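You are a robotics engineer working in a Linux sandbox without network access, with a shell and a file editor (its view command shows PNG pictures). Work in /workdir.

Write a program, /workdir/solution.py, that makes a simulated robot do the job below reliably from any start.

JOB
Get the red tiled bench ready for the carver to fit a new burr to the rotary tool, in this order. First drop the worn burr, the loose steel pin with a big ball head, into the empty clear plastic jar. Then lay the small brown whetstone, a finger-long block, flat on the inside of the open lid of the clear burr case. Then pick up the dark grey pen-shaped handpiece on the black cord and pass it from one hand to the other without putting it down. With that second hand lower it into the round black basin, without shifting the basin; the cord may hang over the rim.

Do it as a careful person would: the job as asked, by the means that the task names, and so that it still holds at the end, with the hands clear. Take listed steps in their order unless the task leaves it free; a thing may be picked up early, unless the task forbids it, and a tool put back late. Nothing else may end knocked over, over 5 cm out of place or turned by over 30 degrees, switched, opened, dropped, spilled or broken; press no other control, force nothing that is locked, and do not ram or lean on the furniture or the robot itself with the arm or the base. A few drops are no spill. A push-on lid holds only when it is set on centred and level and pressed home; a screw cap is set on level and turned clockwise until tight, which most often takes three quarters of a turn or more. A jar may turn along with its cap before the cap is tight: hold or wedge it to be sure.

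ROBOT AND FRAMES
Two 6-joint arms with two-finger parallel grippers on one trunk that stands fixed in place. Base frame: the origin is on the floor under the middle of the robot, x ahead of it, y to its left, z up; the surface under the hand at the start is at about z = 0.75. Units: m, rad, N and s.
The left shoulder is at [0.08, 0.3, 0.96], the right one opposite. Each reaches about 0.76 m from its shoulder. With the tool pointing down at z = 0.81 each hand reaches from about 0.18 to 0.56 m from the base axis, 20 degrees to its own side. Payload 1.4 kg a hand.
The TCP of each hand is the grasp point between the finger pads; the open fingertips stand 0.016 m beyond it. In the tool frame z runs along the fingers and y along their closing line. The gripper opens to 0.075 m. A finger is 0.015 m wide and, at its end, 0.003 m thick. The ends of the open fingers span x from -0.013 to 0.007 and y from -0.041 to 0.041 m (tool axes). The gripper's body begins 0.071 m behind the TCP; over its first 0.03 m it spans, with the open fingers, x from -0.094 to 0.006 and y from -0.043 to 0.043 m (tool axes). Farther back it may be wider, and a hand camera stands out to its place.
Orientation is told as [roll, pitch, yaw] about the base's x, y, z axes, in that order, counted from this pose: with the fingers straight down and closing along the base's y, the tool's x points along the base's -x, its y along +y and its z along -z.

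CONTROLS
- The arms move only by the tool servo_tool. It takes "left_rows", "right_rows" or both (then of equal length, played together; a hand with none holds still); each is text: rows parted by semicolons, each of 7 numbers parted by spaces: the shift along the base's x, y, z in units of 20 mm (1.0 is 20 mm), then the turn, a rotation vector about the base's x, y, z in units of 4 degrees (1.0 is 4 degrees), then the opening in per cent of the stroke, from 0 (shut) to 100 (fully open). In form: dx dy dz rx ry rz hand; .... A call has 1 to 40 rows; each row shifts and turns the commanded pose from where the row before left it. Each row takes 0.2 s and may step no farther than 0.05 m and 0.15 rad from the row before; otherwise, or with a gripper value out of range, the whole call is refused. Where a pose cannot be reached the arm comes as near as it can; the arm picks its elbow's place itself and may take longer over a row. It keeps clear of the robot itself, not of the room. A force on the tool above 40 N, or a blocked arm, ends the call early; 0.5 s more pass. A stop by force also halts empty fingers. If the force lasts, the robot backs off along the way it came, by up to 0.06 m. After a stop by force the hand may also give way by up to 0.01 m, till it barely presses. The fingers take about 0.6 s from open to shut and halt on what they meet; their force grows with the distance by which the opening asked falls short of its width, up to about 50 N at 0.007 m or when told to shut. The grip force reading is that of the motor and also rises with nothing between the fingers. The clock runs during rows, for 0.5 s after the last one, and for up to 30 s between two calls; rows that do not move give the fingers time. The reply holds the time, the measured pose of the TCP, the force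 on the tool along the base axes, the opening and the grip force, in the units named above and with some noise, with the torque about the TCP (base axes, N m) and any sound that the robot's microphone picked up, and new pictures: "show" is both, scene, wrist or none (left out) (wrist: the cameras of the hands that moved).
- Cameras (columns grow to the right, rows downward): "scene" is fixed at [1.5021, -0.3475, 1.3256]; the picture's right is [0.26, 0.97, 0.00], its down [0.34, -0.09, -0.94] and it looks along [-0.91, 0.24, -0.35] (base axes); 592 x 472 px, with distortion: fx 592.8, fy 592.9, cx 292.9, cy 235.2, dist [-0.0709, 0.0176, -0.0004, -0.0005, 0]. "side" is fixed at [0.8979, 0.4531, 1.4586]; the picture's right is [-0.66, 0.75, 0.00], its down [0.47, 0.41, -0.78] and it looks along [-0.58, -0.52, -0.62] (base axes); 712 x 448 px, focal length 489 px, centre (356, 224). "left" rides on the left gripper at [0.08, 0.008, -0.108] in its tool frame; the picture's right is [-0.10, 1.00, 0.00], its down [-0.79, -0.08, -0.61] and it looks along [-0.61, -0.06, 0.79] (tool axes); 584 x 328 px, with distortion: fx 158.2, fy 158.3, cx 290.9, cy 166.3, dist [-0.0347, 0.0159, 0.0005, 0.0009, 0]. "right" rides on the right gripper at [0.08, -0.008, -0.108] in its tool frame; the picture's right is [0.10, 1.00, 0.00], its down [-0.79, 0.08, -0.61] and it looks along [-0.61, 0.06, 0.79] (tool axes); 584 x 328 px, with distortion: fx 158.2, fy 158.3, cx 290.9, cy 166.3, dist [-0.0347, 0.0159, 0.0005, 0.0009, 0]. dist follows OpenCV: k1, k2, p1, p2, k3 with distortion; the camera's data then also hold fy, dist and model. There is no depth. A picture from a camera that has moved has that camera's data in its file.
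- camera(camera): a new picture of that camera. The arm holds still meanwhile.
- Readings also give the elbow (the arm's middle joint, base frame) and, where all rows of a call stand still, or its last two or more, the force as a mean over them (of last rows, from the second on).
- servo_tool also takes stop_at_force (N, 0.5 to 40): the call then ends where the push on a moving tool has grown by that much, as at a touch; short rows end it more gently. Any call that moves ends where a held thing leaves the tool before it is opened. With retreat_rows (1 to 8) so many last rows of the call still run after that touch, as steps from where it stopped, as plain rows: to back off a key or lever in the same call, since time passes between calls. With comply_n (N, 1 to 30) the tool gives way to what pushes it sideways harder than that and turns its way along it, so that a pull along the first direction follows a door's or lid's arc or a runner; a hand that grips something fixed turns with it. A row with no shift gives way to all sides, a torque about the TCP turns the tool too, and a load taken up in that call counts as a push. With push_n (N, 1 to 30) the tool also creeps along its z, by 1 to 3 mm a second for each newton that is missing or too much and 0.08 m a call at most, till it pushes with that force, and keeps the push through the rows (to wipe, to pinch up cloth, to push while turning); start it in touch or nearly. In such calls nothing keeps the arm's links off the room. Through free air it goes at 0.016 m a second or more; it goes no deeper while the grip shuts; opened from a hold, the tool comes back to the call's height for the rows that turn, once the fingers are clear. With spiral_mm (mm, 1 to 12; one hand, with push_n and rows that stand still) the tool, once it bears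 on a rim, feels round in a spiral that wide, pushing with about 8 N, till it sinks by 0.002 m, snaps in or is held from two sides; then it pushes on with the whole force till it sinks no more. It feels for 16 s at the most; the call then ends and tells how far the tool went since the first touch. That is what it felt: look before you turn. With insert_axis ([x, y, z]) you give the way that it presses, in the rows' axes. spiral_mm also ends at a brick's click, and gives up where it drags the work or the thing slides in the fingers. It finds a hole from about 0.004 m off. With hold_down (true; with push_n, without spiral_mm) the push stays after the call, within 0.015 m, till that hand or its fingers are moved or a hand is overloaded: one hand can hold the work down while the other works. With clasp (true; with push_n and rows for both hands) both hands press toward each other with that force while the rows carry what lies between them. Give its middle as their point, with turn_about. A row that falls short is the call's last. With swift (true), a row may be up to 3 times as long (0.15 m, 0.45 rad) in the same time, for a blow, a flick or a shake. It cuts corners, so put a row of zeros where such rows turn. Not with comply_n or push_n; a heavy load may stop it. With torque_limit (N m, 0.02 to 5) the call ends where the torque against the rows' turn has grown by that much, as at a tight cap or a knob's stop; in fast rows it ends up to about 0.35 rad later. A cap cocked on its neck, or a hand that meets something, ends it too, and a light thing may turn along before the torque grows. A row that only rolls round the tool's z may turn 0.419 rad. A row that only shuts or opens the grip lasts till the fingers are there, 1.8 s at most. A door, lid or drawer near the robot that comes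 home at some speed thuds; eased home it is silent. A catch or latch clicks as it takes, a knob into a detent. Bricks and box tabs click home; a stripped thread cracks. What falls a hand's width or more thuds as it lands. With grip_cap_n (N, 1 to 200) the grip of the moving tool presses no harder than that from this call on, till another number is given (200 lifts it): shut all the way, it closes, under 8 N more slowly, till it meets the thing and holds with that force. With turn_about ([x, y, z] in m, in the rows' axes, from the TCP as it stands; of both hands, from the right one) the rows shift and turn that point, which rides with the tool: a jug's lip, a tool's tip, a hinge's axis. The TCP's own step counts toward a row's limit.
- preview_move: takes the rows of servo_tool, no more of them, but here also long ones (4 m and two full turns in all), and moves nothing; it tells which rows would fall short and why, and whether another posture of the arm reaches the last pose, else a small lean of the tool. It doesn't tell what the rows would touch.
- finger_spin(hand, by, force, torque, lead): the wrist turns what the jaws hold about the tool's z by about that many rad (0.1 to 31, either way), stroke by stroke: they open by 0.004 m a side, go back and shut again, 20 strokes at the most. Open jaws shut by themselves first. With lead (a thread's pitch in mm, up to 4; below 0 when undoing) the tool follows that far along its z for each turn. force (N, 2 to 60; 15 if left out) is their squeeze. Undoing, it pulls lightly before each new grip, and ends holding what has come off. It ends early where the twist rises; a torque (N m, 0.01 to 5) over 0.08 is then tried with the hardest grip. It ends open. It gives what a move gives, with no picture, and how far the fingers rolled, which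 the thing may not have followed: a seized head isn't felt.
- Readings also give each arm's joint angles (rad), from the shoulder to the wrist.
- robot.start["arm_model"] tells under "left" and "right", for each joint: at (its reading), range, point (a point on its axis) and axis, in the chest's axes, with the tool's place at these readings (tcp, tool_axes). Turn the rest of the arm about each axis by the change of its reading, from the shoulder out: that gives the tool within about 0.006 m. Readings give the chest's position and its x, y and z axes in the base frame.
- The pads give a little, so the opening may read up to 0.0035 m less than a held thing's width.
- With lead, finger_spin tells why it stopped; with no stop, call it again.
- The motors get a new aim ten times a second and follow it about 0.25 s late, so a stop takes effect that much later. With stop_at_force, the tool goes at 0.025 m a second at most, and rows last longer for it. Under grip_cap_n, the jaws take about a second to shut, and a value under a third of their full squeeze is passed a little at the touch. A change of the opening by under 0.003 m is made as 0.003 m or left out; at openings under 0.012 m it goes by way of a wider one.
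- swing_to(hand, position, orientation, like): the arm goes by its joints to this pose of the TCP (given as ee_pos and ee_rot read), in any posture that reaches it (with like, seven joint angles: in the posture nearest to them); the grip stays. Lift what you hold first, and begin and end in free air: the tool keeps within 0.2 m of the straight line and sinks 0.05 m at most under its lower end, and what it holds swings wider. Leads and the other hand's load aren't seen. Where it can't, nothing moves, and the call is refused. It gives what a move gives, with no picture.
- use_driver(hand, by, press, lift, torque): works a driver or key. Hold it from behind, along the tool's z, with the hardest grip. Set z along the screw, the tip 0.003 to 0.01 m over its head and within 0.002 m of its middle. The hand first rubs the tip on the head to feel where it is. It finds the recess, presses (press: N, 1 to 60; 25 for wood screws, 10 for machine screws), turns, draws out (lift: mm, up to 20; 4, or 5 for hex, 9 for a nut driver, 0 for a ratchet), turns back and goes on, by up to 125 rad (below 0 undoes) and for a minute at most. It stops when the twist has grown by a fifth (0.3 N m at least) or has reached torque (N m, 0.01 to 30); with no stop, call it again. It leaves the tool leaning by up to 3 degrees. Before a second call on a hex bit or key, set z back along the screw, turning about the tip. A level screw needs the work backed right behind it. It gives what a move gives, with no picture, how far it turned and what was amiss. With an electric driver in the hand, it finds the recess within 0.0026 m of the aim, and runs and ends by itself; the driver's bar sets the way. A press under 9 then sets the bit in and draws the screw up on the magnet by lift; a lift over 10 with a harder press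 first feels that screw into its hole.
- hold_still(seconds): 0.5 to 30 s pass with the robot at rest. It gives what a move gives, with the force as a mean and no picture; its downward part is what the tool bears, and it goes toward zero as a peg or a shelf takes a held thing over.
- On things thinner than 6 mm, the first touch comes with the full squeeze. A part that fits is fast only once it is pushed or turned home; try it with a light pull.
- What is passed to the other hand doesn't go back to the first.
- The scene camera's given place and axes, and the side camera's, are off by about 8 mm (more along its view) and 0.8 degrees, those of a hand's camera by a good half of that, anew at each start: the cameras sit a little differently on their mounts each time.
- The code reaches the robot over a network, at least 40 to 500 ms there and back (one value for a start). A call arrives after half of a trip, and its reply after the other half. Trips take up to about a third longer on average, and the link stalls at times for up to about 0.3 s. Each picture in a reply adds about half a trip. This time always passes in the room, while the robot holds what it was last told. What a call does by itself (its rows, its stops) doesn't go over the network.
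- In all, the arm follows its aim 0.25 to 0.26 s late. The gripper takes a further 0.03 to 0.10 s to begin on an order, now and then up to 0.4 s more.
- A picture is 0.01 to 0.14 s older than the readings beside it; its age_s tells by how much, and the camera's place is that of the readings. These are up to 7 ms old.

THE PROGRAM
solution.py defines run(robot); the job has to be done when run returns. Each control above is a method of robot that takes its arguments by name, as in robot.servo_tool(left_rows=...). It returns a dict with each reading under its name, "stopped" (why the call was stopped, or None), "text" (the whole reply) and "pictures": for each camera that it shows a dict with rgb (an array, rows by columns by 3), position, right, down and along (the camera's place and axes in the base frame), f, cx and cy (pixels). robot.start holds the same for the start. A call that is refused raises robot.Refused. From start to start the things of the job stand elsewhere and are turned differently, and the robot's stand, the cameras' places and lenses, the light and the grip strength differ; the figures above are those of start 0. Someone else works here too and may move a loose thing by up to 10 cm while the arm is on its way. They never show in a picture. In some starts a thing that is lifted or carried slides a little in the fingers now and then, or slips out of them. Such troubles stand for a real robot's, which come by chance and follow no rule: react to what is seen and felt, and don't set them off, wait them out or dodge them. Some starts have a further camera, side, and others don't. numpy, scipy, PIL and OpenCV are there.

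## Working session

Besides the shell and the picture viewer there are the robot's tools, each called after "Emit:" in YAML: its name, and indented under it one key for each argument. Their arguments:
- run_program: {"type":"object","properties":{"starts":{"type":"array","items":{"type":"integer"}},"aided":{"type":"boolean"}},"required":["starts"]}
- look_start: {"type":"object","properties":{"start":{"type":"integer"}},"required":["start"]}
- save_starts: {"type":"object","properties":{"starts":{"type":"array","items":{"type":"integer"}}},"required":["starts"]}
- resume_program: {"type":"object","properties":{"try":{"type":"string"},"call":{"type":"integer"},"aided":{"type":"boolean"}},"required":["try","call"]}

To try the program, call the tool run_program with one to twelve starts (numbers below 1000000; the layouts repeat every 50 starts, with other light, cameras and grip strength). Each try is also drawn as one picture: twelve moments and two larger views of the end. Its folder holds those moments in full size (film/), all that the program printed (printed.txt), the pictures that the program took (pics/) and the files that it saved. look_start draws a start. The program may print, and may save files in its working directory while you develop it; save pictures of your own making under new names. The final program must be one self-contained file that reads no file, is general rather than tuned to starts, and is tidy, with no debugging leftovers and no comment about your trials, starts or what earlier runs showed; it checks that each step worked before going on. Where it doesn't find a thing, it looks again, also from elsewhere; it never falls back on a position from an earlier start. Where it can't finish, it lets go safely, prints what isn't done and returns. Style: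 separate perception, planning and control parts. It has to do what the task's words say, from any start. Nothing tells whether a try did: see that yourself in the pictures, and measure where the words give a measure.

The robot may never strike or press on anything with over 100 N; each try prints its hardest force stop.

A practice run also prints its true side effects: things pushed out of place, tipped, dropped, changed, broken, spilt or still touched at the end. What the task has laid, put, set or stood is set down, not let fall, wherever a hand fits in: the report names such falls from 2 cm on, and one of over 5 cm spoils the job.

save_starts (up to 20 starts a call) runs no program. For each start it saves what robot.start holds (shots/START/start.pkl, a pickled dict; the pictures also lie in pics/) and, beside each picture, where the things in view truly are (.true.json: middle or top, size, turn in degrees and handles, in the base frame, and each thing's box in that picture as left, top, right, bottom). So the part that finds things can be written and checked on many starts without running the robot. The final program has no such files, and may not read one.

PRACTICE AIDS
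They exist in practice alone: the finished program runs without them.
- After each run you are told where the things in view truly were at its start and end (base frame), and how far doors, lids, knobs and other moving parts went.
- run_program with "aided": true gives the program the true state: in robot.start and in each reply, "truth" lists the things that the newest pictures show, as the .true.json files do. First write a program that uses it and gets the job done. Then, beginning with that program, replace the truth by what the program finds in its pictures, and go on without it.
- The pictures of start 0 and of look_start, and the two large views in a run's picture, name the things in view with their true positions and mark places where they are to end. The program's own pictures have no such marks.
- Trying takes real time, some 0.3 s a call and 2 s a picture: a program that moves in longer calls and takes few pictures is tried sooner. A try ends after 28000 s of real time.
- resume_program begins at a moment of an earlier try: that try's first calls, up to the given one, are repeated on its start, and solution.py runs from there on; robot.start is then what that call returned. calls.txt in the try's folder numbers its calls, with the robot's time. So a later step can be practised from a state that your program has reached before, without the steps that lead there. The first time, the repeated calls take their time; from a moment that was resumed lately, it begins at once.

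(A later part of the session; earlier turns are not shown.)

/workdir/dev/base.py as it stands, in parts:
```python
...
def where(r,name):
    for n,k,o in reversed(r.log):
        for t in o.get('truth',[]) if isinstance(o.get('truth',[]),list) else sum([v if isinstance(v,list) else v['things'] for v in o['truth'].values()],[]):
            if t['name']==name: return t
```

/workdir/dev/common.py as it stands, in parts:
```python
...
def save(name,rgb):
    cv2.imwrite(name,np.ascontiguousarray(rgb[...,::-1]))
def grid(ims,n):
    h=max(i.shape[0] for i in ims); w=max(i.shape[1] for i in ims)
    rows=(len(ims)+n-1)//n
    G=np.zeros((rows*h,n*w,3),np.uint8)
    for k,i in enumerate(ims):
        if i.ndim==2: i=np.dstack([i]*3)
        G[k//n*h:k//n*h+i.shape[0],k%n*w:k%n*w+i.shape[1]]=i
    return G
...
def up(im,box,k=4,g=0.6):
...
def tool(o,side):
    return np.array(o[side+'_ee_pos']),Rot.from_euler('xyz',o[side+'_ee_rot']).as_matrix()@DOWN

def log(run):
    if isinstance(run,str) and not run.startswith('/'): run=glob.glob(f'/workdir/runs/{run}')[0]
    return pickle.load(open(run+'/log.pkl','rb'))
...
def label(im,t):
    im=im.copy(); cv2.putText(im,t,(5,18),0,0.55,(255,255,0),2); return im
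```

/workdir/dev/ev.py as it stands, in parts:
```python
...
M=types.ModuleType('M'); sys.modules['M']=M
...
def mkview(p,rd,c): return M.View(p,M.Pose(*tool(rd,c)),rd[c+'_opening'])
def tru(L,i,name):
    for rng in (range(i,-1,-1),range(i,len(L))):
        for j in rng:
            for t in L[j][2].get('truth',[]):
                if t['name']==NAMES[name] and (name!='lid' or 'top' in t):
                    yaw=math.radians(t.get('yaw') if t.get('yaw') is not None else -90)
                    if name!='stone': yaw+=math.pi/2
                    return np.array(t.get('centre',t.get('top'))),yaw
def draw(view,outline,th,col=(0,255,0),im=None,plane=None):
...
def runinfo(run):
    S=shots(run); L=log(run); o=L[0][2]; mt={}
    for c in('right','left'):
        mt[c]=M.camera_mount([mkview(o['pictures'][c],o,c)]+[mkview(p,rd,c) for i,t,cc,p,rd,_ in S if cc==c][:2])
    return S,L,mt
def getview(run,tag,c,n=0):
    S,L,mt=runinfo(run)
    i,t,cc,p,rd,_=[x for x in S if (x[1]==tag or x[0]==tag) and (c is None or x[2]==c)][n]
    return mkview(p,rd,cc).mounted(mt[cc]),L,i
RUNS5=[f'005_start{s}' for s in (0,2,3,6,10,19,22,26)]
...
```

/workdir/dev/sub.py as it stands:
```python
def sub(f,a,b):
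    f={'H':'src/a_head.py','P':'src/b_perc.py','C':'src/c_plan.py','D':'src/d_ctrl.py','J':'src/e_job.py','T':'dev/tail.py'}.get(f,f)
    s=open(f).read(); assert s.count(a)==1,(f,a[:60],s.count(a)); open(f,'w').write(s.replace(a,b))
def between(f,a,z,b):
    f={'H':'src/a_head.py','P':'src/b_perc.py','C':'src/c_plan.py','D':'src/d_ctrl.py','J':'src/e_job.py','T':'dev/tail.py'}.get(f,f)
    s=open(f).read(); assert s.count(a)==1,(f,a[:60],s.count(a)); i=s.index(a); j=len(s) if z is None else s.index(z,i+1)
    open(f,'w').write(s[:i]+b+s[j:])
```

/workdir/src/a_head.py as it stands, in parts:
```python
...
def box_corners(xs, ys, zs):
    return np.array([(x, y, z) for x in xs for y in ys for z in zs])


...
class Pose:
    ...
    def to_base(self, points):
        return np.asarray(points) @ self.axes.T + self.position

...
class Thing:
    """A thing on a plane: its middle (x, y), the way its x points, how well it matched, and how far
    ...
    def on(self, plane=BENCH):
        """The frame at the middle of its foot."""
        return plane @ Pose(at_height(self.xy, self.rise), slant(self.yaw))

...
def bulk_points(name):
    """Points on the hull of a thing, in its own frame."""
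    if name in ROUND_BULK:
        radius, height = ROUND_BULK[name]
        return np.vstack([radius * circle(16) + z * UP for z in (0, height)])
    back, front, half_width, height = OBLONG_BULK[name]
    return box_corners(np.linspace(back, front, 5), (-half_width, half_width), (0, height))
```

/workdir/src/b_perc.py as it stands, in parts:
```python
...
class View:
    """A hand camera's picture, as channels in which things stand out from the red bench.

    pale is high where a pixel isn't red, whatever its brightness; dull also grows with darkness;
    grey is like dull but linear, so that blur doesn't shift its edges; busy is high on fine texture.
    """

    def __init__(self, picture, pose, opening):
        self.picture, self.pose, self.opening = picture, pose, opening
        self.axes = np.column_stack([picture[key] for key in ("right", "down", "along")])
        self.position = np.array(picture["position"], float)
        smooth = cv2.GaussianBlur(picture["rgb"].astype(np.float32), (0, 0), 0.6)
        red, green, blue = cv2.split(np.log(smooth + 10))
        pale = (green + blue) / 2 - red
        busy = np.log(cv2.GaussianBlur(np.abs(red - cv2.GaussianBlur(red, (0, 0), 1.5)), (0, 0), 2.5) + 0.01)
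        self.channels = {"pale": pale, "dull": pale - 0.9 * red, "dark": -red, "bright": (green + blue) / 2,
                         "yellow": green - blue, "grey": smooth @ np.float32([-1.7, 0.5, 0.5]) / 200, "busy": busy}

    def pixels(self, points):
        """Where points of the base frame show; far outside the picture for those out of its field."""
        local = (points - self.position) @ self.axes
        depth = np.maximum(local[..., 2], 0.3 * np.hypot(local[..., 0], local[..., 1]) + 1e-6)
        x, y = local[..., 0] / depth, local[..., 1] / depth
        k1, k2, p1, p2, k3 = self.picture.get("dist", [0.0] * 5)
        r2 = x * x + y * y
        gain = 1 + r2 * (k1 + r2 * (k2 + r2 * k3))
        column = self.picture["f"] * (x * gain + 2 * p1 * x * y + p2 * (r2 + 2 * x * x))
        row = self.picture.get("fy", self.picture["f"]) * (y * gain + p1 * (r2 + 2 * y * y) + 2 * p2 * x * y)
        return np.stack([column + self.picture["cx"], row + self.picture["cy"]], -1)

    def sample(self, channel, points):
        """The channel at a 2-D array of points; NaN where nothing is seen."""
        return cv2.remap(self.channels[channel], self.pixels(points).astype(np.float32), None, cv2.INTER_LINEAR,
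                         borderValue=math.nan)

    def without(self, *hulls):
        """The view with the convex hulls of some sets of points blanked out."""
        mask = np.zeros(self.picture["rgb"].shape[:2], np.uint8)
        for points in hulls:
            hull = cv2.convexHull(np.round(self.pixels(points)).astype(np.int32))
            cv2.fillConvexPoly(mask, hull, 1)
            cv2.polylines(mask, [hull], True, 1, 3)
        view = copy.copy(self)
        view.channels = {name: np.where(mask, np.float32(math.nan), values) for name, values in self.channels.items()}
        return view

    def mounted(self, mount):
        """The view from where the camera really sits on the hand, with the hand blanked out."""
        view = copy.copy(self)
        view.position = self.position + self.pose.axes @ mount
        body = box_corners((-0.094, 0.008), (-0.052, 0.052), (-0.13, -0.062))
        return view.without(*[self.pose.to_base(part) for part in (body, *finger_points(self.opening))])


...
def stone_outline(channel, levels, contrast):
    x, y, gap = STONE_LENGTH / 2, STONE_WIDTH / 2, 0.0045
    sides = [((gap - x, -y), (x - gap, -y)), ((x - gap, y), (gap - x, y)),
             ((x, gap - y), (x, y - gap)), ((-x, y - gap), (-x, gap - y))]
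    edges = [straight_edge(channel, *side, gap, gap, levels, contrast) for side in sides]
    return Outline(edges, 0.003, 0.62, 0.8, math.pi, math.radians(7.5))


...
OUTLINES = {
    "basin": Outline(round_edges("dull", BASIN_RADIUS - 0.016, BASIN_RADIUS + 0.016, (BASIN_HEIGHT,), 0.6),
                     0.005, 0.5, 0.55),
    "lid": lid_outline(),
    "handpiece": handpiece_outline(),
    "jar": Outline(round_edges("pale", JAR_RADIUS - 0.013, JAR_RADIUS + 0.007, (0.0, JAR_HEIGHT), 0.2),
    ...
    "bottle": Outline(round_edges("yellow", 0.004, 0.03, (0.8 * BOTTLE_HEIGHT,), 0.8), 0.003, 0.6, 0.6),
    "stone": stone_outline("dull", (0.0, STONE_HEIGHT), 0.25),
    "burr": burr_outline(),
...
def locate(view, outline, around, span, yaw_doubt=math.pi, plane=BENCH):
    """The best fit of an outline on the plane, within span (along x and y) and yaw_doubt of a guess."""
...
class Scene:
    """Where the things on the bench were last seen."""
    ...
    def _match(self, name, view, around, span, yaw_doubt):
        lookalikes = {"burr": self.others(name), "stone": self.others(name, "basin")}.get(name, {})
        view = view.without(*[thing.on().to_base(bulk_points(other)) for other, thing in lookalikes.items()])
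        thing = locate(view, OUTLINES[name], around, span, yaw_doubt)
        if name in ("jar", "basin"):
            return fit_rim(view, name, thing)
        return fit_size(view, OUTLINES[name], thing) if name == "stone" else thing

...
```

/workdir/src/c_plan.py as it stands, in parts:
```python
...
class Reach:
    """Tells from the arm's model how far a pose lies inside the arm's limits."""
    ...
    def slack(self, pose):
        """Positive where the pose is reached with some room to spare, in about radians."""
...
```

View /tmp/a.png

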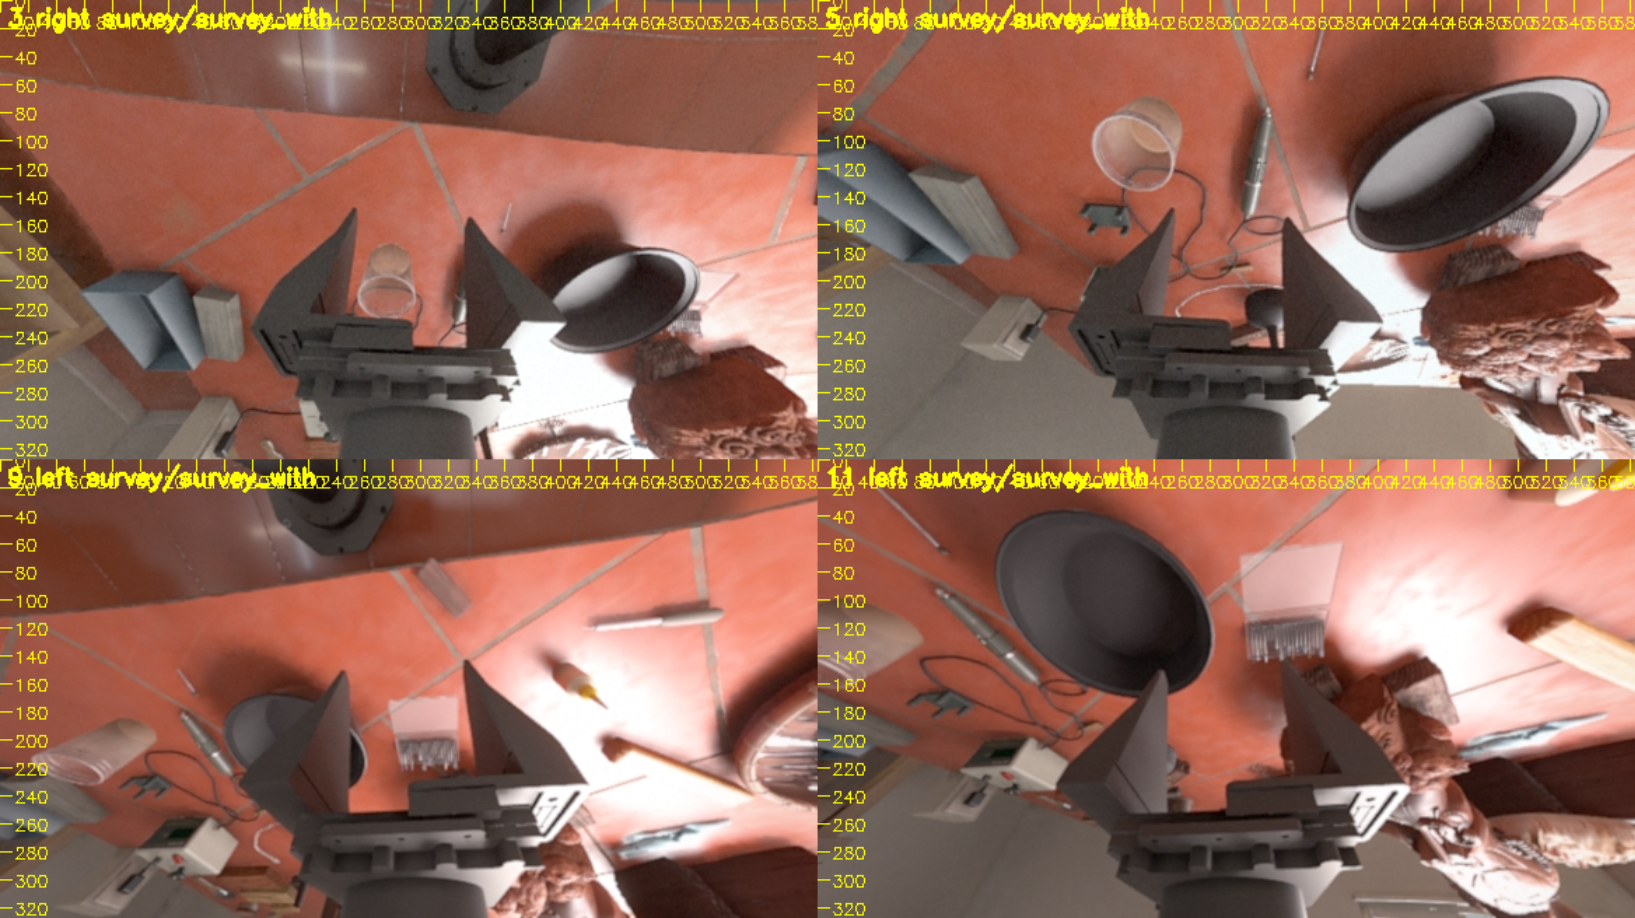

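```bash
cd /workdir && grep -n "handpiece\|STOP\|!!" runs/009_start1/notes.txt | head -24 && cat > /tmp/a.py <<'E'
import sys; sys.path.insert(0,'dev')
from ev import *
L=log('009_start1')
idx=[i for i,(n,k,o) in enumerate(L) if o.get('stopped')]
for i in range(idx[0]-8,idx[0]+2):
    n,k,o=L[i]
    if n!='servo_tool': continue
    rows=np.array([[float(x) for x in r.split()] for r in k['right_rows'].split(';')])
    s=rows.sum(0)
    print(i,k['tag'][-22:],len(rows),(s[:3]*20).round(),(s[3:6]*4).round(1),o['right_ee_pos'],np.degrees(o['right_ee_rot']).round(1),o['right_joint angles'][1:5:1],o['right_wrist_force'],[l[:140] for l in o['text'].splitlines() if 'reach' in l])
E
python /tmp/a.py
```

```text
5:12 search handpiece [ 0.549 -0.141] 1 s=0.89 rise=0 err=[ 9. 19.] 1
14:32 search handpiece [ 0.549 -0.141] 1 s=0.89 rise=0 err=[ 9. 19.] 1
40:107 track handpiece pick/find/spot [ 0.549 -0.145] 0 s=0.81 rise=0 err=[ 9. 15.] 0
41:109 track handpiece pick/home_in [ 0.555 -0.15 ] 4 s=0.71 rise=0 err=[15. 10.] 4
42:111 track handpiece pick/home_in [ 0.541 -0.156] -8 s=0.69 rise=0 err=[1. 4.] -8
43:113 track handpiece pick/home_in [ 0.553 -0.153] 3 s=0.80 rise=0 err=[13.  7.] 3
44:115 track handpiece pick/home_in [ 0.551 -0.152] 2 s=0.80 rise=0 err=[11.  8.] 2
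45:117 handpiece_into_basin/pick right hand out of reach, approached as far as the arm can: row 6 (row 6: the arm can't take that pose from this posture; short by 0.004 m and 0.0 rad)
46:119 STOP handpiece_into_basin/pick stopped in row 2 (right hand): the force on the tool passed its limit at 40 N (the readings are from after the stop); the commanded pose is now the measured one
47:119 handpiece_into_basin/pick right hand out of reach, approached as far as the arm can: row 1 (row 1: the arm can't take that pose from this posture; short by 0.004 m and 0.0 rad)
48:119 !! Setback in passing the handpiece and lowering it into the basin: the right arm stopped: stopped in row 2 (right hand): the force on the tool passed its limit at 40 N (the readings are from after the stop); the commanded pose is now the measured one.
49:127 track handpiece pick/find/spot [ 0.553 -0.144] 1 s=0.75 rise=0 err=[13. 16.] 1
50:129 track handpiece pick/home_in [ 0.552 -0.15 ] 3 s=0.77 rise=0 err=[12. 10.] 3
51:141 track handpiece pick [ 0.568 -0.155] 3 s=0.67 rise=0 err=[28.  5.] 3
58:180 track basin handpiece_into_basin [0.516 0.071] 0 s=0.87 rise=2 err=[-4.  1.] 0
59:181 !! Done.
112 /pick/home_in/approach 4 [-12.  -7.   1.] [  0.5   4.3 -11.7] [0.5297, -0.1549, 0.8203] [  0.4 -16.7  -7. ] [0.874, 0.0, 1.199, 0.799] [4.8, 1.6, -1.3] []
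114 /pick/home_in/approach 3 [11.  2. -5.] [-0.4  0.7  9.5] [0.5418, -0.1549, 0.821] [ -0.2 -16.9   1.7] [0.923, 0.0, 1.108, 0.827] [-6.8, -1.2, -1.0] []
116 dpiece_into_basin/pick 5 [0. 0. 0.] [0. 0. 0.] [0.5423, -0.1545, 0.8211] [ -0.2 -16.9   2.1] [0.925, 0.0, 1.105, 0.827] [-6.7, -1.5, -0.3] []
117 dpiece_into_basin/pick 7 [51.  4. -6.] [ 0.2  0.9 -0.4] [0.5929, -0.1501, 0.8193] [  0.5 -16.9   1.4] [1.346, 0.0, 0.291, 1.215] [-4.9, 0.4, 2.0] ["right hand out of reach, approached as far as the arm can: row 6 (row 6: the arm can't take that pose from this posture; short by 0.004 m an"]
118 dpiece_into_basin/pick 2 [ 0. -1. -4.] [-0.5  0.9  0. ] [0.5888, -0.1513, 0.8168] [  0.2 -16.1   1.5] [1.318, 0.0, 0.358, 1.194] [-13.8, -3.5, -0.2] []
119 dpiece_into_basin/pick 2 [ 4.  1. -1.] [-0.2  0.1  0.1] [0.5455, -0.161, 0.7659] [-2.6 -4.6  2.3] [1.381, 0.0, 0.436, 1.258] [-1.9, -1.0, 2.9] ["right hand out of reach, approached as far as the arm can: row 1 (row 1: the arm can't take that pose from this posture; short by 0.004 m an"]
120 recover 5 [-3.  2. 40.] [ 1.1 -3.8  0. ] [0.5443, -0.1612, 0.8034] [-1.7 -8.3  1.9] [1.161, 0.0, 0.723, 1.126] [13.5, 3.4, -0.9] []
```

```bash
cd /workdir && cat > /tmp/a.py <<'E'
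import sys; sys.path.insert(0,'dev')
from ev import *
exec(open('src/c_plan.py').read(),M.__dict__)
L=log('009_start1'); o=L[0][2]
R=M.Reach(o['arm_model']['right'],o['chest position'])
print(R.upper,R.fore,R.elbow_zero,R.link,R.limits.round(2).tolist())
for i in (114,117,118,119):
    P=M.Pose(*tool(L[i][2],'right')); print(i,R.slack(P),L[i][2]['right_joint angles'])
print(L[117][2]['text'][:600])
# min elbow per run
for run in sorted(glob.glob('runs/00[89]*')):
    L=log('/workdir/'+run)
    out=[]
    for c in('right','left'):
        e=[(o[c+'_joint angles'][3],k.get('tag','')[-28:]) for n,k,o in L if c+'_joint angles' in o]
        out.append(min(e))
    print(run[5:],out)
E
python /tmp/a.py
```

```text
0.2640375920205303 0.252215364321843 0.2399687335797449 0.07401271153413502 [[-2.58, 3.02], [-1.54, 2.06], [0.0, 0.0], [0.03, 3.05], [-1.54, 1.54], [0.03, 3.11], [-2.06, 2.06]]
114 0.18043801139391136 [0.297, 0.923, 0.0, 1.108, 0.827, 1.651, 0.257]
117 -0.060101404119927704 [0.274, 1.346, 0.0, 0.291, 1.215, 1.634, 0.239]
118 -0.054659681653906333 [0.274, 1.318, 0.0, 0.358, 1.194, 1.635, 0.239]
119 -0.04778089668619756 [0.279, 1.381, 0.0, 0.436, 1.258, 1.634, 0.239]
time_s: 213.3
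left_ee_pos: [0.3309, 0.2996, 0.9506]
left_ee_rot: [0.0, 0.009, 0.003]
left_wrist_force: [3.2, -0.5, 0.8]
left_moment: [-0.01, 0.06, 0.02]
left_opening: 0.075
left_grip_force: 0.0
left_joint angles: [0.002, 0.176, 0.0, 1.752, 1.222, 1.571, 0.003]
left_elbow: [0.1261, 0.2998, 1.2202]
right_ee_pos: [0.5929, -0.1501, 0.8193]
right_ee_rot: [0.009, -0.295, 0.025]
right_wrist_force: [-4.9, 0.4, 2.0]
right_moment: [0.0, -0.1, -0.02]
right_opening: 0.0619
right_grip_force: 0.0
right_joint angles: [0.274, 1.346, 0.0, 0.291, 1.215, 1.634, 0.239]
right_elbow: [0.3269, -0.225, 1.0192]
right 
008_start50 [(0.719, 'ce_into_basin/pass_handpiece'), (0.686, 'stone_onto_lid/find/spot')]
008_start56 [(0.667, 'ce_into_basin/pass_handpiece'), (0.808, 'handpiece_into_basin')]
009_start1 [(0.291, 'handpiece_into_basin/pick'), (0.735, 'handpiece_into_basin')]
009_start4 [(0.791, 'burr_into_jar/find/spot'), (0.255, 'tone_onto_lid/pick/find/spot')]
009_start5 [(0.295, 'ce_into_basin/pick/feel_down'), (0.74, 'stone_onto_lid/find/spot')]
009_start7 [(0.49, 'handpiece_into_basin/pick'), (0.297, 'tone_onto_lid/pick/find/spot')]
009_start8 [(0.609, 'handpiece_into_basin/pick'), (0.738, 'handpiece_into_basin')]
009_start9 [(0.653, 'burr_into_jar/find/spot'), (0.674, 'stone_onto_lid/confirm')]
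```

```bash
cd /workdir && cat > /tmp/a.py <<'E'
import sys; sys.path.insert(0,'dev')
from ev import *
ims=[]
for i in (109,111,115):
    v,L,_=getview('009_start1',i,'right')
    th=M.locate(v,M.OUTLINES['handpiece'],M.Thing(np.array([.55,-.15])),0.02,0.7)
    im=draw(v,M.OUTLINES['handpiece'],th)
    ch=np.nan_to_num(v.channels['dull'],nan=-9); lo,hi=np.percentile(ch[ch>-9],[1,99])
    g=np.clip((ch-lo)/(hi-lo)*255,0,255).astype(np.uint8)
    ims+= [label(up(im,(200,0,380,230),2,0.7),f'{i} {th.score:.2f} {math.degrees(th.yaw):.0f}')]
    ims+= [up(np.dstack([g]*3),(200,0,380,230),2,1)]
save('/tmp/a.png',grid(ims[0::2]+ims[1::2],3))
E
python /tmp/a.py; grep -n "stone" runs/009_start7/notes.txt | head -12
```

```text
8:12 search stone [ 0.674 -0.397] 76 s=0.88 rise=0 err=[ 189. -769.] -12
21:50 stone_onto_lid/pick/find/spot left hand out of reach, approached as far as the arm can: row 22 (row 22: the arm is stretched; short by 0.021 m and 0.087 rad)
22:51 track stone pick/find/spot NONE
23:52 stone_onto_lid/pick/find/spot left hand out of reach, approached as far as the arm can: row 3 (row 3: the arm is stretched; short by 0.011 m and 0.017 rad)
24:53 track stone pick/find/spot NONE
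25:54 stone_onto_lid/pick/find/spot left hand out of reach, approached as far as the arm can: row 1 (row 1: the arm is stretched; short by 0.023 m and 0.017 rad)
26:55 track stone pick/find/spot NONE
27:56 stone_onto_lid/pick/find/spot left hand out of reach, approached as far as the arm can: row 1 (row 1: the arm is stretched; short by 0.023 m and 0.017 rad)
28:57 track stone pick/find/spot NONE
29:58 stone_onto_lid/pick/find/spot left hand out of reach, approached as far as the arm can: row 1 (row 1: the arm is stretched; short by 0.018 m and 0.0 rad)
30:59 track stone pick/find/spot NONE
31:68 search stone [0.469 0.374] 72 s=0.89 rise=0 err=[-16.   2.] -16
```

View /tmp/a.png

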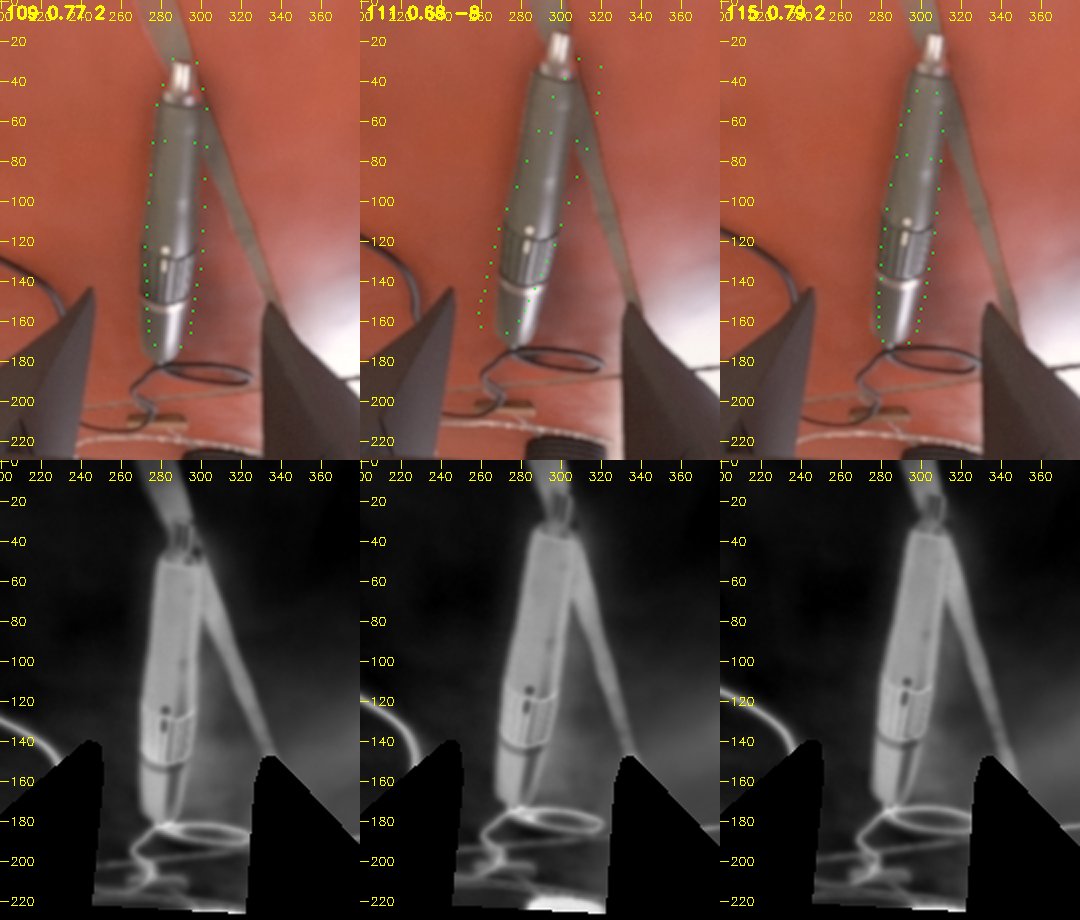

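```bash
cd /workdir && cat > /tmp/a.py <<'E'
import sys; sys.path.insert(0,'dev')
from ev import *
runs=RUNS5+['008_start50','008_start56']+[f'009_start{s}' for s in (1,4,5,7,8,9)]
for run in runs:
    S,L,mt=runinfo(run)
    out=[]
    sc=M.Scene()
    for nm in('lid','bottle','jar','handpiece'):
        c,yaw=tru(L,0,nm); sc.things[nm]=M.Thing(c[:2],yaw)
    c,yaw=tru(L,0,'stone')
    for i,t,cc,p,rd,_ in [x for x in S if x[2]=='left'][:2]:
        v=mkview(p,rd,cc).mounted(mt[cc])
        a=sc._match('stone',v,M.Thing(c[:2],yaw),0.03,0.4)
        v2=v.without(a.on().to_base(M.bulk_points('stone')*1.1))
        v2=v2.without(M.Thing(c[:2],yaw).on().to_base(M.bulk_points('stone')))
        b=sc._match('stone',v2,M.Thing(np.array([0.415,0.26])),(0.185,0.26),math.pi)
        out.append(f'T {a.score:.2f} F {b.score:.2f} {b.xy.round(2)}')
    print(run,c[:2].round(2),' | '.join(out))
E
python /tmp/a.py
```

```text
005_start0 [0.32 0.26] T 0.96 F 0.60 [0.27 0.16] | T 0.30 F 0.66 [0.44 0.05]
005_start2 [0.31 0.18] T 0.98 F 0.54 [0.48 0.08] | T 0.30 F 0.69 [0.48 0.1 ]
005_start3 [0.41 0.32] T 0.85 F 0.56 [0.28 0.15] | T 0.49 F 0.57 [0.55 0.14]
005_start6 [0.33 0.33] T 0.90 F 0.58 [0.58 0.44] | T 0.30 F 0.79 [0.6  0.44]Traceback (most recent call last):
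  File "/tmp/a.py", line 9, in <module>
    c,yaw=tru(L,0,nm); sc.things[nm]=M.Thing(c[:2],yaw)
    ^^^^^
TypeError: cannot unpack non-iterable NoneType object
```

```bash
cd /workdir && cat > /tmp/a.py <<'E'
import sys; sys.path.insert(0,'dev')
from ev import *
runs=RUNS5+['008_start50','008_start56']+[f'009_start{s}' for s in (1,4,5,7,8,9)]
for run in runs:
    S,L,mt=runinfo(run)
    out=[]
    sc=M.Scene()
    for nm in('lid','bottle','jar','handpiece'):
        t=tru(L,0,nm)
        if t: sc.things[nm]=M.Thing(t[0][:2],t[1])
    c,yaw=tru(L,0,'stone')
    for i,t,cc,p,rd,_ in [x for x in S if x[2]=='left'][:2]:
        v=mkview(p,rd,cc).mounted(mt[cc])
        a=sc._match('stone',v,M.Thing(c[:2],yaw),0.03,0.4)
        v2=v.without(a.on().to_base(M.bulk_points('stone')*1.1))
        v2=v2.without(M.Thing(c[:2],yaw).on().to_base(M.bulk_points('stone')))
        b=sc._match('stone',v2,M.Thing(np.array([0.415,0.26])),(0.185,0.26),math.pi)
        out.append(f'T {a.score:.2f} F {b.score:.2f} {b.xy.round(2)}')
    print(run,c[:2].round(2),' | '.join(out), sc.things['lid'].xy.round(2))
E
python /tmp/a.py | tail -12
```

```text
005_start10 [0.29 0.29] T 0.67 F 0.64 [0.43 0.21] | T 0.30 F 0.60 [0.57 0.1 ] [0.46 0.33]
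005_start19 [0.4  0.08] T 0.99 F 0.60 [0.26 0.17] | T 0.57 F 0.54 [0.49 0.01] [0.56 0.23]
005_start22 [0.33 0.34] T 0.96 F 0.57 [0.27 0.16] | T 0.30 F 0.55 [0.46 0.19] [0.51 0.33]
005_start26 [0.4  0.39] T 0.90 F 0.64 [0.27 0.14] | T 0.32 F 0.59 [0.5  0.13] [0.51 0.28]
008_start50 [0.32 0.26] T 0.98 F 0.63 [0.24 0.2 ] | T 0.30 F 0.62 [0.52 0.1 ] [0.51 0.23]
008_start56 [0.33 0.33] T 0.98 F 0.52 [0.29 0.55] | T 0.30 F 0.77 [0.61 0.45] [0.46 0.23]
009_start1 [0.34 0.36] T 0.99 F 0.60 [0.25 0.21] | T 0.39 F 0.59 [0.45 0.11] [0.51 0.28]
009_start4 [0.31 0.32] T 0.74 F 0.56 [0.23 0.21] | T 0.30 F 0.62 [0.5  0.15] [0.51 0.28]
009_start5 [0.34 0.37] T 0.98 F 0.56 [0.24 0.21] | T 0.50 F 0.58 [0.49 0.14] [0.51 0.28]
009_start7 [0.48 0.37] T 0.50 F 0.57 [0.23 0.22] | T 0.80 F 0.66 [0.54 0.15] [0.56 0.28]
009_start8 [0.3  0.29] T 0.92 F 0.64 [0.21 0.17] | T 0.30 F 0.57 [0.46 0.14] [0.46 0.28]
009_start9 [0.48 0.37] T 0.46 F 0.60 [0.23 0.21] | T 0.88 F 0.63 [0.55 0.15] [0.56 0.28]
```

```bash
cd /workdir && cat > /tmp/a.py <<'E'
import sys; sys.path.insert(0,'dev')
from ev import *
runs=RUNS5+['008_start50','008_start56']+[f'009_start{s}' for s in (1,4,5,7,8,9)]
P=M.box_corners(np.linspace(-.03,.03,9),(-.007,0,.007),(0.012,))
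T=[];F=[];ims=[];imf=[]
def feat(v,th):
    X=th.on().to_base(P)[None]
    ring=th.on().to_base(M.box_corners(np.linspace(-.03,.03,9),(-.03,.03),(0,)))[None]
    g=lambda ch,X:np.nanmedian(v.sample(ch,X))
    return [th.score,g('pale',X),g('yellow',X),g('dark',X),g('pale',ring),g('yellow',ring),g('dark',ring),np.nanstd(v.sample('dull',X))]
def crop(v,th):
    u,w=v.pixels(th.on().position).round().astype(int); im=cv2.copyMakeBorder(v.picture['rgb'],50,50,50,50,0)
    u=np.clip(u,0,583);w=np.clip(w,0,327)
    return label(cv2.resize(im[w+10:w+90,u+10:u+90],None,fx=1.8,fy=1.8),f'{th.score:.2f}')
for run in runs:
    S,L,mt=runinfo(run)
    sc=M.Scene()
    for nm in('lid','bottle','jar','handpiece'):
        t=tru(L,0,nm)
        if t: sc.things[nm]=M.Thing(t[0][:2],t[1])
    c,yaw=tru(L,0,'stone')
    for i,t,cc,p,rd,_ in [x for x in S if x[2]=='left'][:2]:
        v=mkview(p,rd,cc).mounted(mt[cc])
        a=sc._match('stone',v,M.Thing(c[:2],yaw),0.03,0.4)
        v2=v.without(a.on().to_base(M.bulk_points('stone')*1.1))
        v2=v2.without(M.Thing(c[:2],yaw).on().to_base(M.bulk_points('stone')))
        b=sc._match('stone',v2,M.Thing(np.array([0.415,0.26])),(0.185,0.26),math.pi)
        if a.score>.6: T.append(feat(v,a)); ims.append(crop(v,a))
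        if b.score>.6: F.append(feat(v,b)); imf.append(crop(v,b))
np.set_printoptions(precision=2,suppress=True,linewidth=150)
print(np.array(T));print(np.array(F))
save('/tmp/a.png',grid(ims+imf,8))
E
python /tmp/a.py 2>&1 | grep -v Warn
```

```text
[[ 0.96 -0.53  0.13 -4.63 -0.97  0.25 -5.12  0.07]
 [ 0.98 -0.39  0.03 -4.7  -0.97  0.22 -5.18  0.06]
 [ 0.85 -0.46  0.14 -5.16 -0.64  0.2  -5.51  0.17]
 [ 0.9  -0.47  0.12 -4.97 -0.84  0.21 -5.38  0.05]
 [ 0.67 -0.48  0.14 -4.83 -0.84  0.22 -5.29  0.11]
 [ 0.99 -0.51  0.18 -4.46 -1.08  0.38 -4.93  0.07]
 [ 0.96 -0.4   0.11 -4.64 -0.75  0.18 -5.05  0.07]
 [ 0.9  -0.27  0.01 -4.96 -0.45  0.04 -5.46  0.08]
 [ 0.98 -0.36  0.04 -4.67 -0.87  0.2  -5.13  0.07]
 [ 0.98 -0.42  0.06 -4.88 -0.86  0.19 -5.31  0.06]
 [ 0.99 -0.43  0.07 -4.67 -0.84  0.18 -5.12  0.07]
 [ 0.74 -0.45  0.1  -4.92 -0.9   0.24 -5.31  0.07]
 [ 0.98 -0.43  0.1  -4.84 -0.86  0.2  -5.24  0.06]
 [ 0.8  -0.42  0.12 -5.05 -0.44  0.13 -5.51  0.19]
 [ 0.92 -0.49  0.16 -4.72 -0.94  0.3  -5.18  0.07]
 [ 0.88 -0.38  0.06 -4.91 -0.52  0.09 -5.36  0.21]]
[[ 0.66 -0.25  0.05 -3.14 -0.63  0.16 -3.97  0.3 ]
 [ 0.69 -0.12 -0.04 -3.05 -0.35  0.06 -4.08  0.35]
 [ 0.79 -0.72  0.21 -4.17 -0.39  0.12 -4.72  0.17]
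 [ 0.64 -0.24  0.06 -3.12 -0.58  0.16 -4.45  0.28]
 [ 0.6  -0.14  0.04 -2.78 -0.16  0.06 -2.9   0.12]
 [ 0.6  -0.15  0.09 -4.08 -0.82  0.28 -4.66  0.12]
 [ 0.64 -0.08  0.03 -3.84 -0.84  0.21 -5.28  0.25]
 [ 0.63 -0.06 -0.   -3.73 -0.26  0.06 -4.11  0.24]
 [ 0.62 -0.1  -0.02 -3.1  -0.28  0.04 -4.05  0.31]
 [ 0.77 -0.56  0.07 -4.46 -0.35  0.04 -4.87  0.18]
 [ 0.62 -0.22  0.03 -3.06 -0.35  0.1  -4.24  0.22]
 [ 0.66 -0.2   0.05 -3.27 -0.45  0.16 -4.47  0.2 ]
 [ 0.64 -0.31  0.08 -2.96 -0.22  0.09 -3.5   0.21]
 [ 0.6  -0.12  0.06 -3.91 -0.35  0.11 -4.23  0.16]
 [ 0.63 -0.18  0.01 -3.22 -0.34  0.09 -4.23  0.25]]
```

View /tmp/a.png

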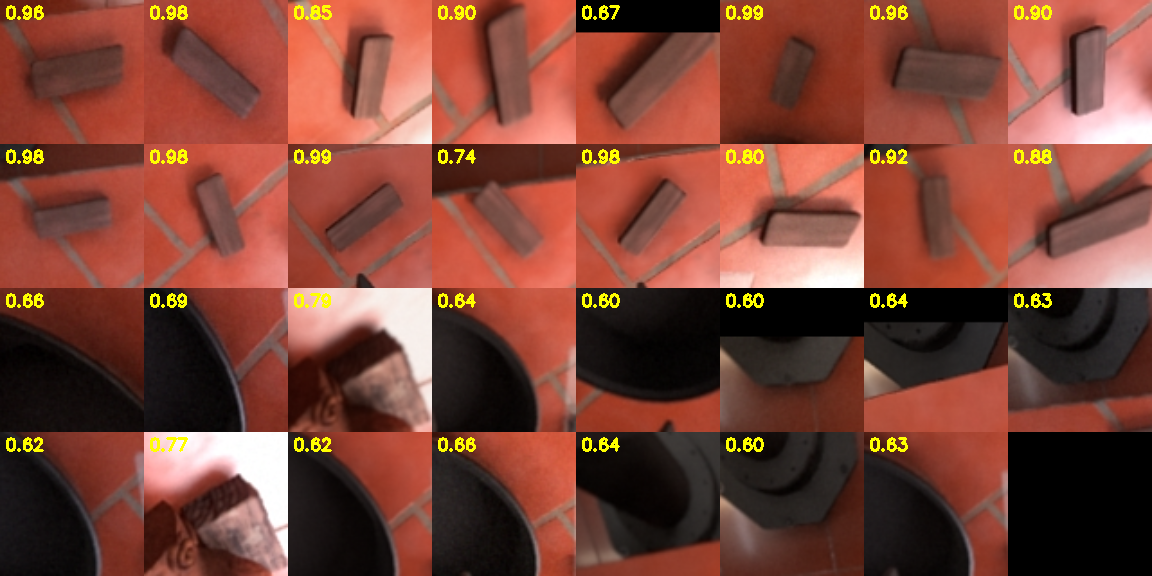

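```bash
cd /workdir && python - <<'E'
import sys; sys.path.insert(0,'dev')
from sub import *
between('P','    pale is high where','    def pixels','''    pale is high where a pixel isn't red, whatever its brightness; dull also grows with darkness;
    brown is like dull but blind to wide black areas; grey is like dull but linear, so that blur
    doesn't shift its edges; busy is high on fine texture.
    """

    def __init__(self, picture, pose, opening):
        self.picture, self.pose, self.opening = picture, pose, opening
        self.axes = np.column_stack([picture[key] for key in ("right", "down", "along")])
        self.position = np.array(picture["position"], float)
        smooth = cv2.GaussianBlur(picture["rgb"].astype(np.float32), (0, 0), 0.6)
        red, green, blue = cv2.split(np.log(smooth + 10))
        pale = (green + blue) / 2 - red
        dull = pale - 0.9 * red
        black = cv2.medianBlur(picture["rgb"][..., 0].copy(), 9) < 0.27 * np.percentile(smooth[..., 0], 75)
        grain = np.abs(red - cv2.GaussianBlur(red, (0, 0), 1.5))
        self.channels = {"pale": pale, "dull": dull, "dark": -red, "bright": (green + blue) / 2,
                         "yellow": green - blue, "brown": np.where(black, np.float32(math.nan), dull),
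                         "grey": smooth @ np.float32([-1.7, 0.5, 0.5]) / 200,
                         "busy": np.log(cv2.GaussianBlur(grain, (0, 0), 2.5) + 0.01)}

''')
sub('P','stone_outline("dull", (0.0','stone_outline("brown", (0.0')
E
cat > /tmp/a.py <<'E'
import sys; sys.path.insert(0,'dev')
from ev import *
runs=RUNS5+['008_start50','008_start56']+[f'009_start{s}' for s in (1,4,5,7,8,9)]
for run in runs:
    S,L,mt=runinfo(run)
    out=[]
    sc=M.Scene()
    for nm in('lid','bottle','jar','handpiece'):
        t=tru(L,0,nm)
        if t: sc.things[nm]=M.Thing(t[0][:2],t[1])
    c,yaw=tru(L,0,'stone')
    for i,t,cc,p,rd,_ in [x for x in S if x[2]=='left'][:2]:
        v=mkview(p,rd,cc).mounted(mt[cc])
        a=sc._match('stone',v,M.Thing(c[:2],yaw),0.03,0.4)
        v2=v.without(a.on().to_base(M.bulk_points('stone')*1.1))
        v2=v2.without(M.Thing(c[:2],yaw).on().to_base(M.bulk_points('stone')))
        b=sc._match('stone',v2,M.Thing(np.array([0.40,0.26])),(0.17,0.26),math.pi)
        out.append(f'T {a.score:.2f} F {b.score:.2f} {b.xy.round(2)}')
    near=[]
    for i,t,cc,p,rd,_ in [x for x in S if x[2]=='left' and 'stone' in x[1] and ('pick' in x[1] or run[:3]=='005')][:4]:
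        v=mkview(p,rd,cc).mounted(mt[cc]); c,yaw=tru(L,i,'stone')
        if c[2]>0.765: continue
        near.append('%.2f/%.2f'%tuple(M.locate(v,o,M.Thing(c[:2],yaw),0.03,0.4).score for o in (M.OUTLINES['stone'],M.stone_outline('dull',(0,.014),.25))))
    print(run,' | '.join(out), *near)
E
python /tmp/a.py
```

```text
005_start0 T 0.96 F 0.49 [0.33 0.28] | T 0.30 F 0.51 [0.53 0.13] 0.99/0.99 0.99/0.99
005_start2 T 0.98 F 0.47 [0.33 0.53] | T 0.30 F 0.50 [0.49 0.13] 0.97/0.97 0.96/0.96
005_start3 T 0.85 F 0.45 [0.27 0.48] | T 0.49 F 0.53 [0.48 0.52] 0.92/0.92 0.97/0.99
005_start6 T 0.90 F 0.52 [0.5  0.11] | T 0.30 F 0.51 [0.47 0.12] 0.99/0.99 0.87/0.98
005_start10 T 0.67 F 0.55 [ 0.44 -0.  ] | T 0.30 F 0.49 [0.48 0.24] 0.97/0.97 0.98/0.98
005_start19 T 0.99 F 0.54 [0.26 0.17] | T 0.57 F 0.49 [0.54 0.11] 1.00/1.00 0.99/0.99
005_start22 T 0.96 F 0.48 [0.55 0.24] | T 0.30 F 0.49 [0.52 0.23] 0.96/0.96 0.98/0.98
005_start26 T 0.90 F 0.47 [0.27 0.22] | T 0.32 F 0.51 [0.54 0.17] 0.99/0.99 0.90/0.90 0.86/0.86
008_start50 T 0.98 F 0.52 [0.25 0.23] | T 0.30 F 0.49 [0.5 0.1] 0.98/0.98 0.99/0.99 0.90/0.97
008_start56 T 0.98 F 0.52 [0.29 0.55] | T 0.30 F 0.53 [0.47 0.12] 0.98/0.98 0.75/0.75 0.72/0.72 0.51/0.52
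009_start1 T 0.99 F 0.57 [0.23 0.24] | T 0.39 F 0.50 [0.56 0.17] 0.97/0.97 0.99/0.99 0.99/0.99
009_start4 T 0.74 F 0.46 [0.24 0.23] | T 0.30 F 0.51 [0.55 0.17] 0.30/0.30 0.30/0.30 0.30/0.30 0.30/0.30
009_start5 T 0.98 F 0.49 [0.39 0.33] | T 0.50 F 0.50 [0.56 0.17] 0.99/0.99 0.97/0.97 0.90/0.99
009_start7 T 0.50 F 0.44 [0.32 0.45] | T 0.80 F 0.46 [0.55 0.16] 0.30/0.30 0.30/0.30 0.30/0.30 0.30/0.30
009_start8 T 0.92 F 0.52 [0.24 0.22] | T 0.30 F 0.50 [0.5  0.21] 0.94/0.94 0.98/0.98 0.97/0.99
009_start9 T 0.46 F 0.48 [0.54 0.15] | T 0.88 F 0.49 [0.43 0.36] 0.76/0.76 0.81/0.94 0.72/0.86 0.63/0.84
```

```bash
cd /workdir && cat > /tmp/a.py <<'E'
import sys; sys.path.insert(0,'dev')
from ev import *
ims=[]
for run in ('009_start9','008_start56'):
    S,L,mt=runinfo(run)
    for i,t,cc,p,rd,_ in [x for x in S if x[2]=='left' and 'stone' in x[1] and 'pick' in x[1]][:4]:
        v=mkview(p,rd,cc).mounted(mt[cc]); c,yaw=tru(L,i,'stone')
        th=M.locate(v,M.OUTLINES['stone'],M.Thing(c[:2],yaw),0.03,0.4)
        im=draw(v,M.OUTLINES['stone'],th)
        im[np.isnan(v.channels['brown'])&~np.isnan(v.channels['dull'])]=(0,0,255)
        ims.append(label(im[0:240,170:410],f'{i} {th.score:.2f}'))
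save('/tmp/a.png',cv2.resize(grid(ims,4),None,fx=1.3,fy=1.3))
E
python /tmp/a.py; grep stone runs/009_start9/notes.txt runs/008_start56/notes.txt | cut -c1-150| grep -v slid
```

```text
runs/009_start9/notes.txt:12 search stone [0.461 0.357] -76 s=0.89 rise=0 err=[-16. -10.] 1
runs/009_start9/notes.txt:55 track stone pick/find/spot [0.463 0.365] -88 s=0.78 rise=0 err=[-14.  -2.] -11
runs/009_start9/notes.txt:57 track stone pick/home_in [0.473 0.354] -79 s=0.93 rise=0 err=[ -4. -13.] -2
runs/009_start9/notes.txt:59 track stone pick/home_in [0.474 0.352] -81 s=0.90 rise=0 err=[ -3. -15.] -4
runs/009_start9/notes.txt:75 track stone pick [0.474 0.349] -82 s=0.85 rise=0 err=[ -3. -18.] -5
runs/008_start56/notes.txt:12 search stone [0.313 0.32 ] 17 s=0.98 rise=0 err=[-21. -14.] 3
runs/008_start56/notes.txt:51 track stone pick/find/spot [0.322 0.323] 19 s=0.98 rise=0 err=[-12. -11.] 5
runs/008_start56/notes.txt:53 track stone pick/home_in [0.336 0.327] 18 s=0.87 rise=0 err=[ 2. -7.] 4
runs/008_start56/notes.txt:55 track stone pick/home_in [0.337 0.329] 19 s=0.87 rise=0 err=[ 3. -5.] 5
runs/008_start56/notes.txt:68 track stone pick [0.344 0.333] 17 s=0.83 rise=0 err=[10. -1.] 3
```

View /tmp/a.png

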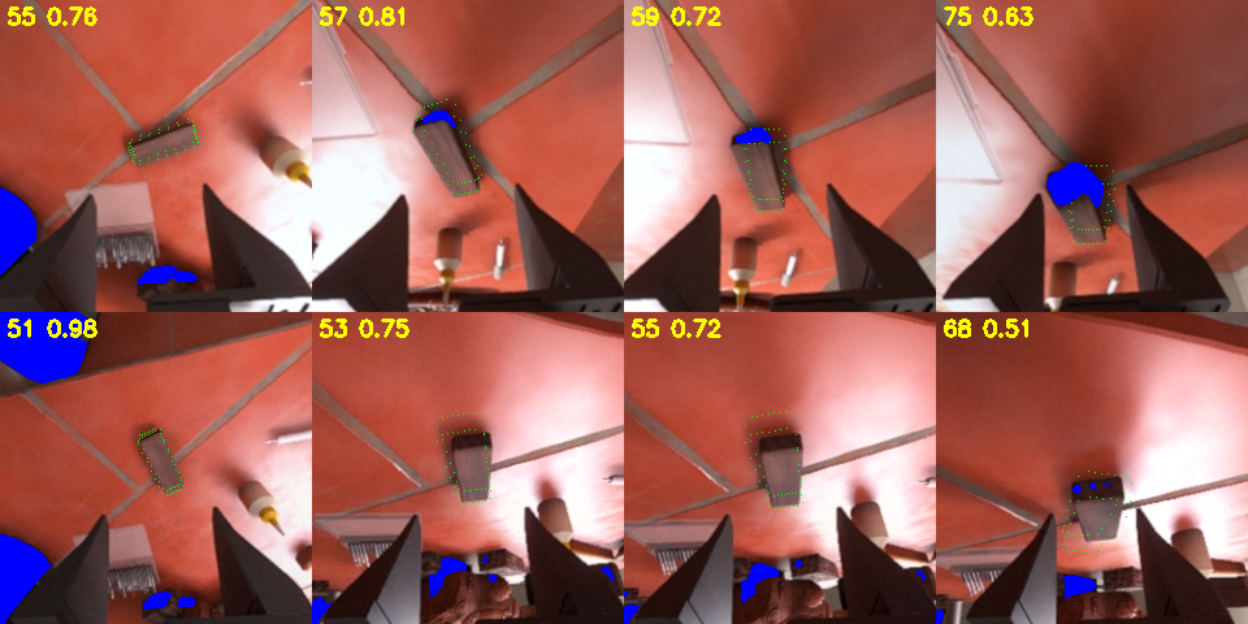

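```bash
cd /workdir && python - <<'E'
import sys; sys.path.insert(0,'dev')
from sub import *
between('P','    pale is high where','    def pixels','''    pale is high where a pixel isn't red, whatever its brightness; dull also grows with darkness;
    grey is like dull but linear, so that blur doesn't shift its edges; busy is high on fine texture.
    """

    def __init__(self, picture, pose, opening):
        self.picture, self.pose, self.opening = picture, pose, opening
        self.axes = np.column_stack([picture[key] for key in ("right", "down", "along")])
        self.position = np.array(picture["position"], float)
        smooth = cv2.GaussianBlur(picture["rgb"].astype(np.float32), (0, 0), 0.6)
        red, green, blue = cv2.split(np.log(smooth + 10))
        pale = (green + blue) / 2 - red
        grain = np.abs(red - cv2.GaussianBlur(red, (0, 0), 1.5))
        self.channels = {"pale": pale, "dull": pale - 0.9 * red, "dark": -red, "bright": (green + blue) / 2,
                         "yellow": green - blue, "grey": smooth @ np.float32([-1.7, 0.5, 0.5]) / 200,
                         "busy": np.log(cv2.GaussianBlur(grain, (0, 0), 2.5) + 0.01)}

''')
sub('P','stone_outline("brown", (0.0','stone_outline("dull", (0.0')
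between('P','    def without(self','    def mounted','''    def blanked(self, mask):
        view = copy.copy(self)
        view.channels = {name: np.where(mask, np.float32(math.nan), values) for name, values in self.channels.items()}
        return view

    def without(self, *hulls):
        """The view with the convex hulls of some sets of points blanked out."""
        mask = np.zeros(self.picture["rgb"].shape[:2], np.uint8)
        for points in hulls:
            hull = cv2.convexHull(np.round(self.pixels(points)).astype(np.int32))
            cv2.fillConvexPoly(mask, hull, 1)
            cv2.polylines(mask, [hull], True, 1, 3)
        return self.blanked(mask)

    def without_black(self):
        red = self.picture["rgb"][..., 0].copy()
        return self.blanked(cv2.medianBlur(red, 11) < 0.27 * np.percentile(red, 75))

''')
E
cat > /tmp/a.py <<'E'
import sys; sys.path.insert(0,'dev')
from ev import *
ims=[]
for run in ['008_start50','008_start56']+[f'009_start{s}' for s in (1,5,7,8,9)]:
    S,L,mt=runinfo(run)
    i,t,cc,p,rd,_=S[-1]
    ims.append(label(up(p['rgb'],(170,60,410,260),1.5,0.6),run))
    print(run,tru(L,i,'handpiece'),tru(L,i,'basin')[0])
save('/tmp/a.png',grid(ims,4))
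E
python /tmp/a.py
```

```text
008_start50 (array([0.53 , 0.022, 0.786]), 1.4486232791552935) [0.52  0.02  0.754]
008_start56 (array([0.494, 0.022, 0.787]), 0.1047197551196597) [0.471 0.02  0.754]
009_start1 (array([0.527, 0.072, 0.785]), 1.832595714594046) [0.52  0.07  0.754]
009_start5 (array([0.529, 0.071, 0.786]), 1.7453292519943295) [0.52  0.07  0.754]
009_start7 (array([0.574, 0.077, 0.785]), 0.9075712110370513) [0.57  0.07  0.754]
009_start8 (array([0.488, 0.064, 0.785]), -0.34906585039886595) [0.47  0.07  0.754]
009_start9 (array([0.571, 0.072, 0.784]), 0.9250245035569946) [0.57  0.07  0.754]
```

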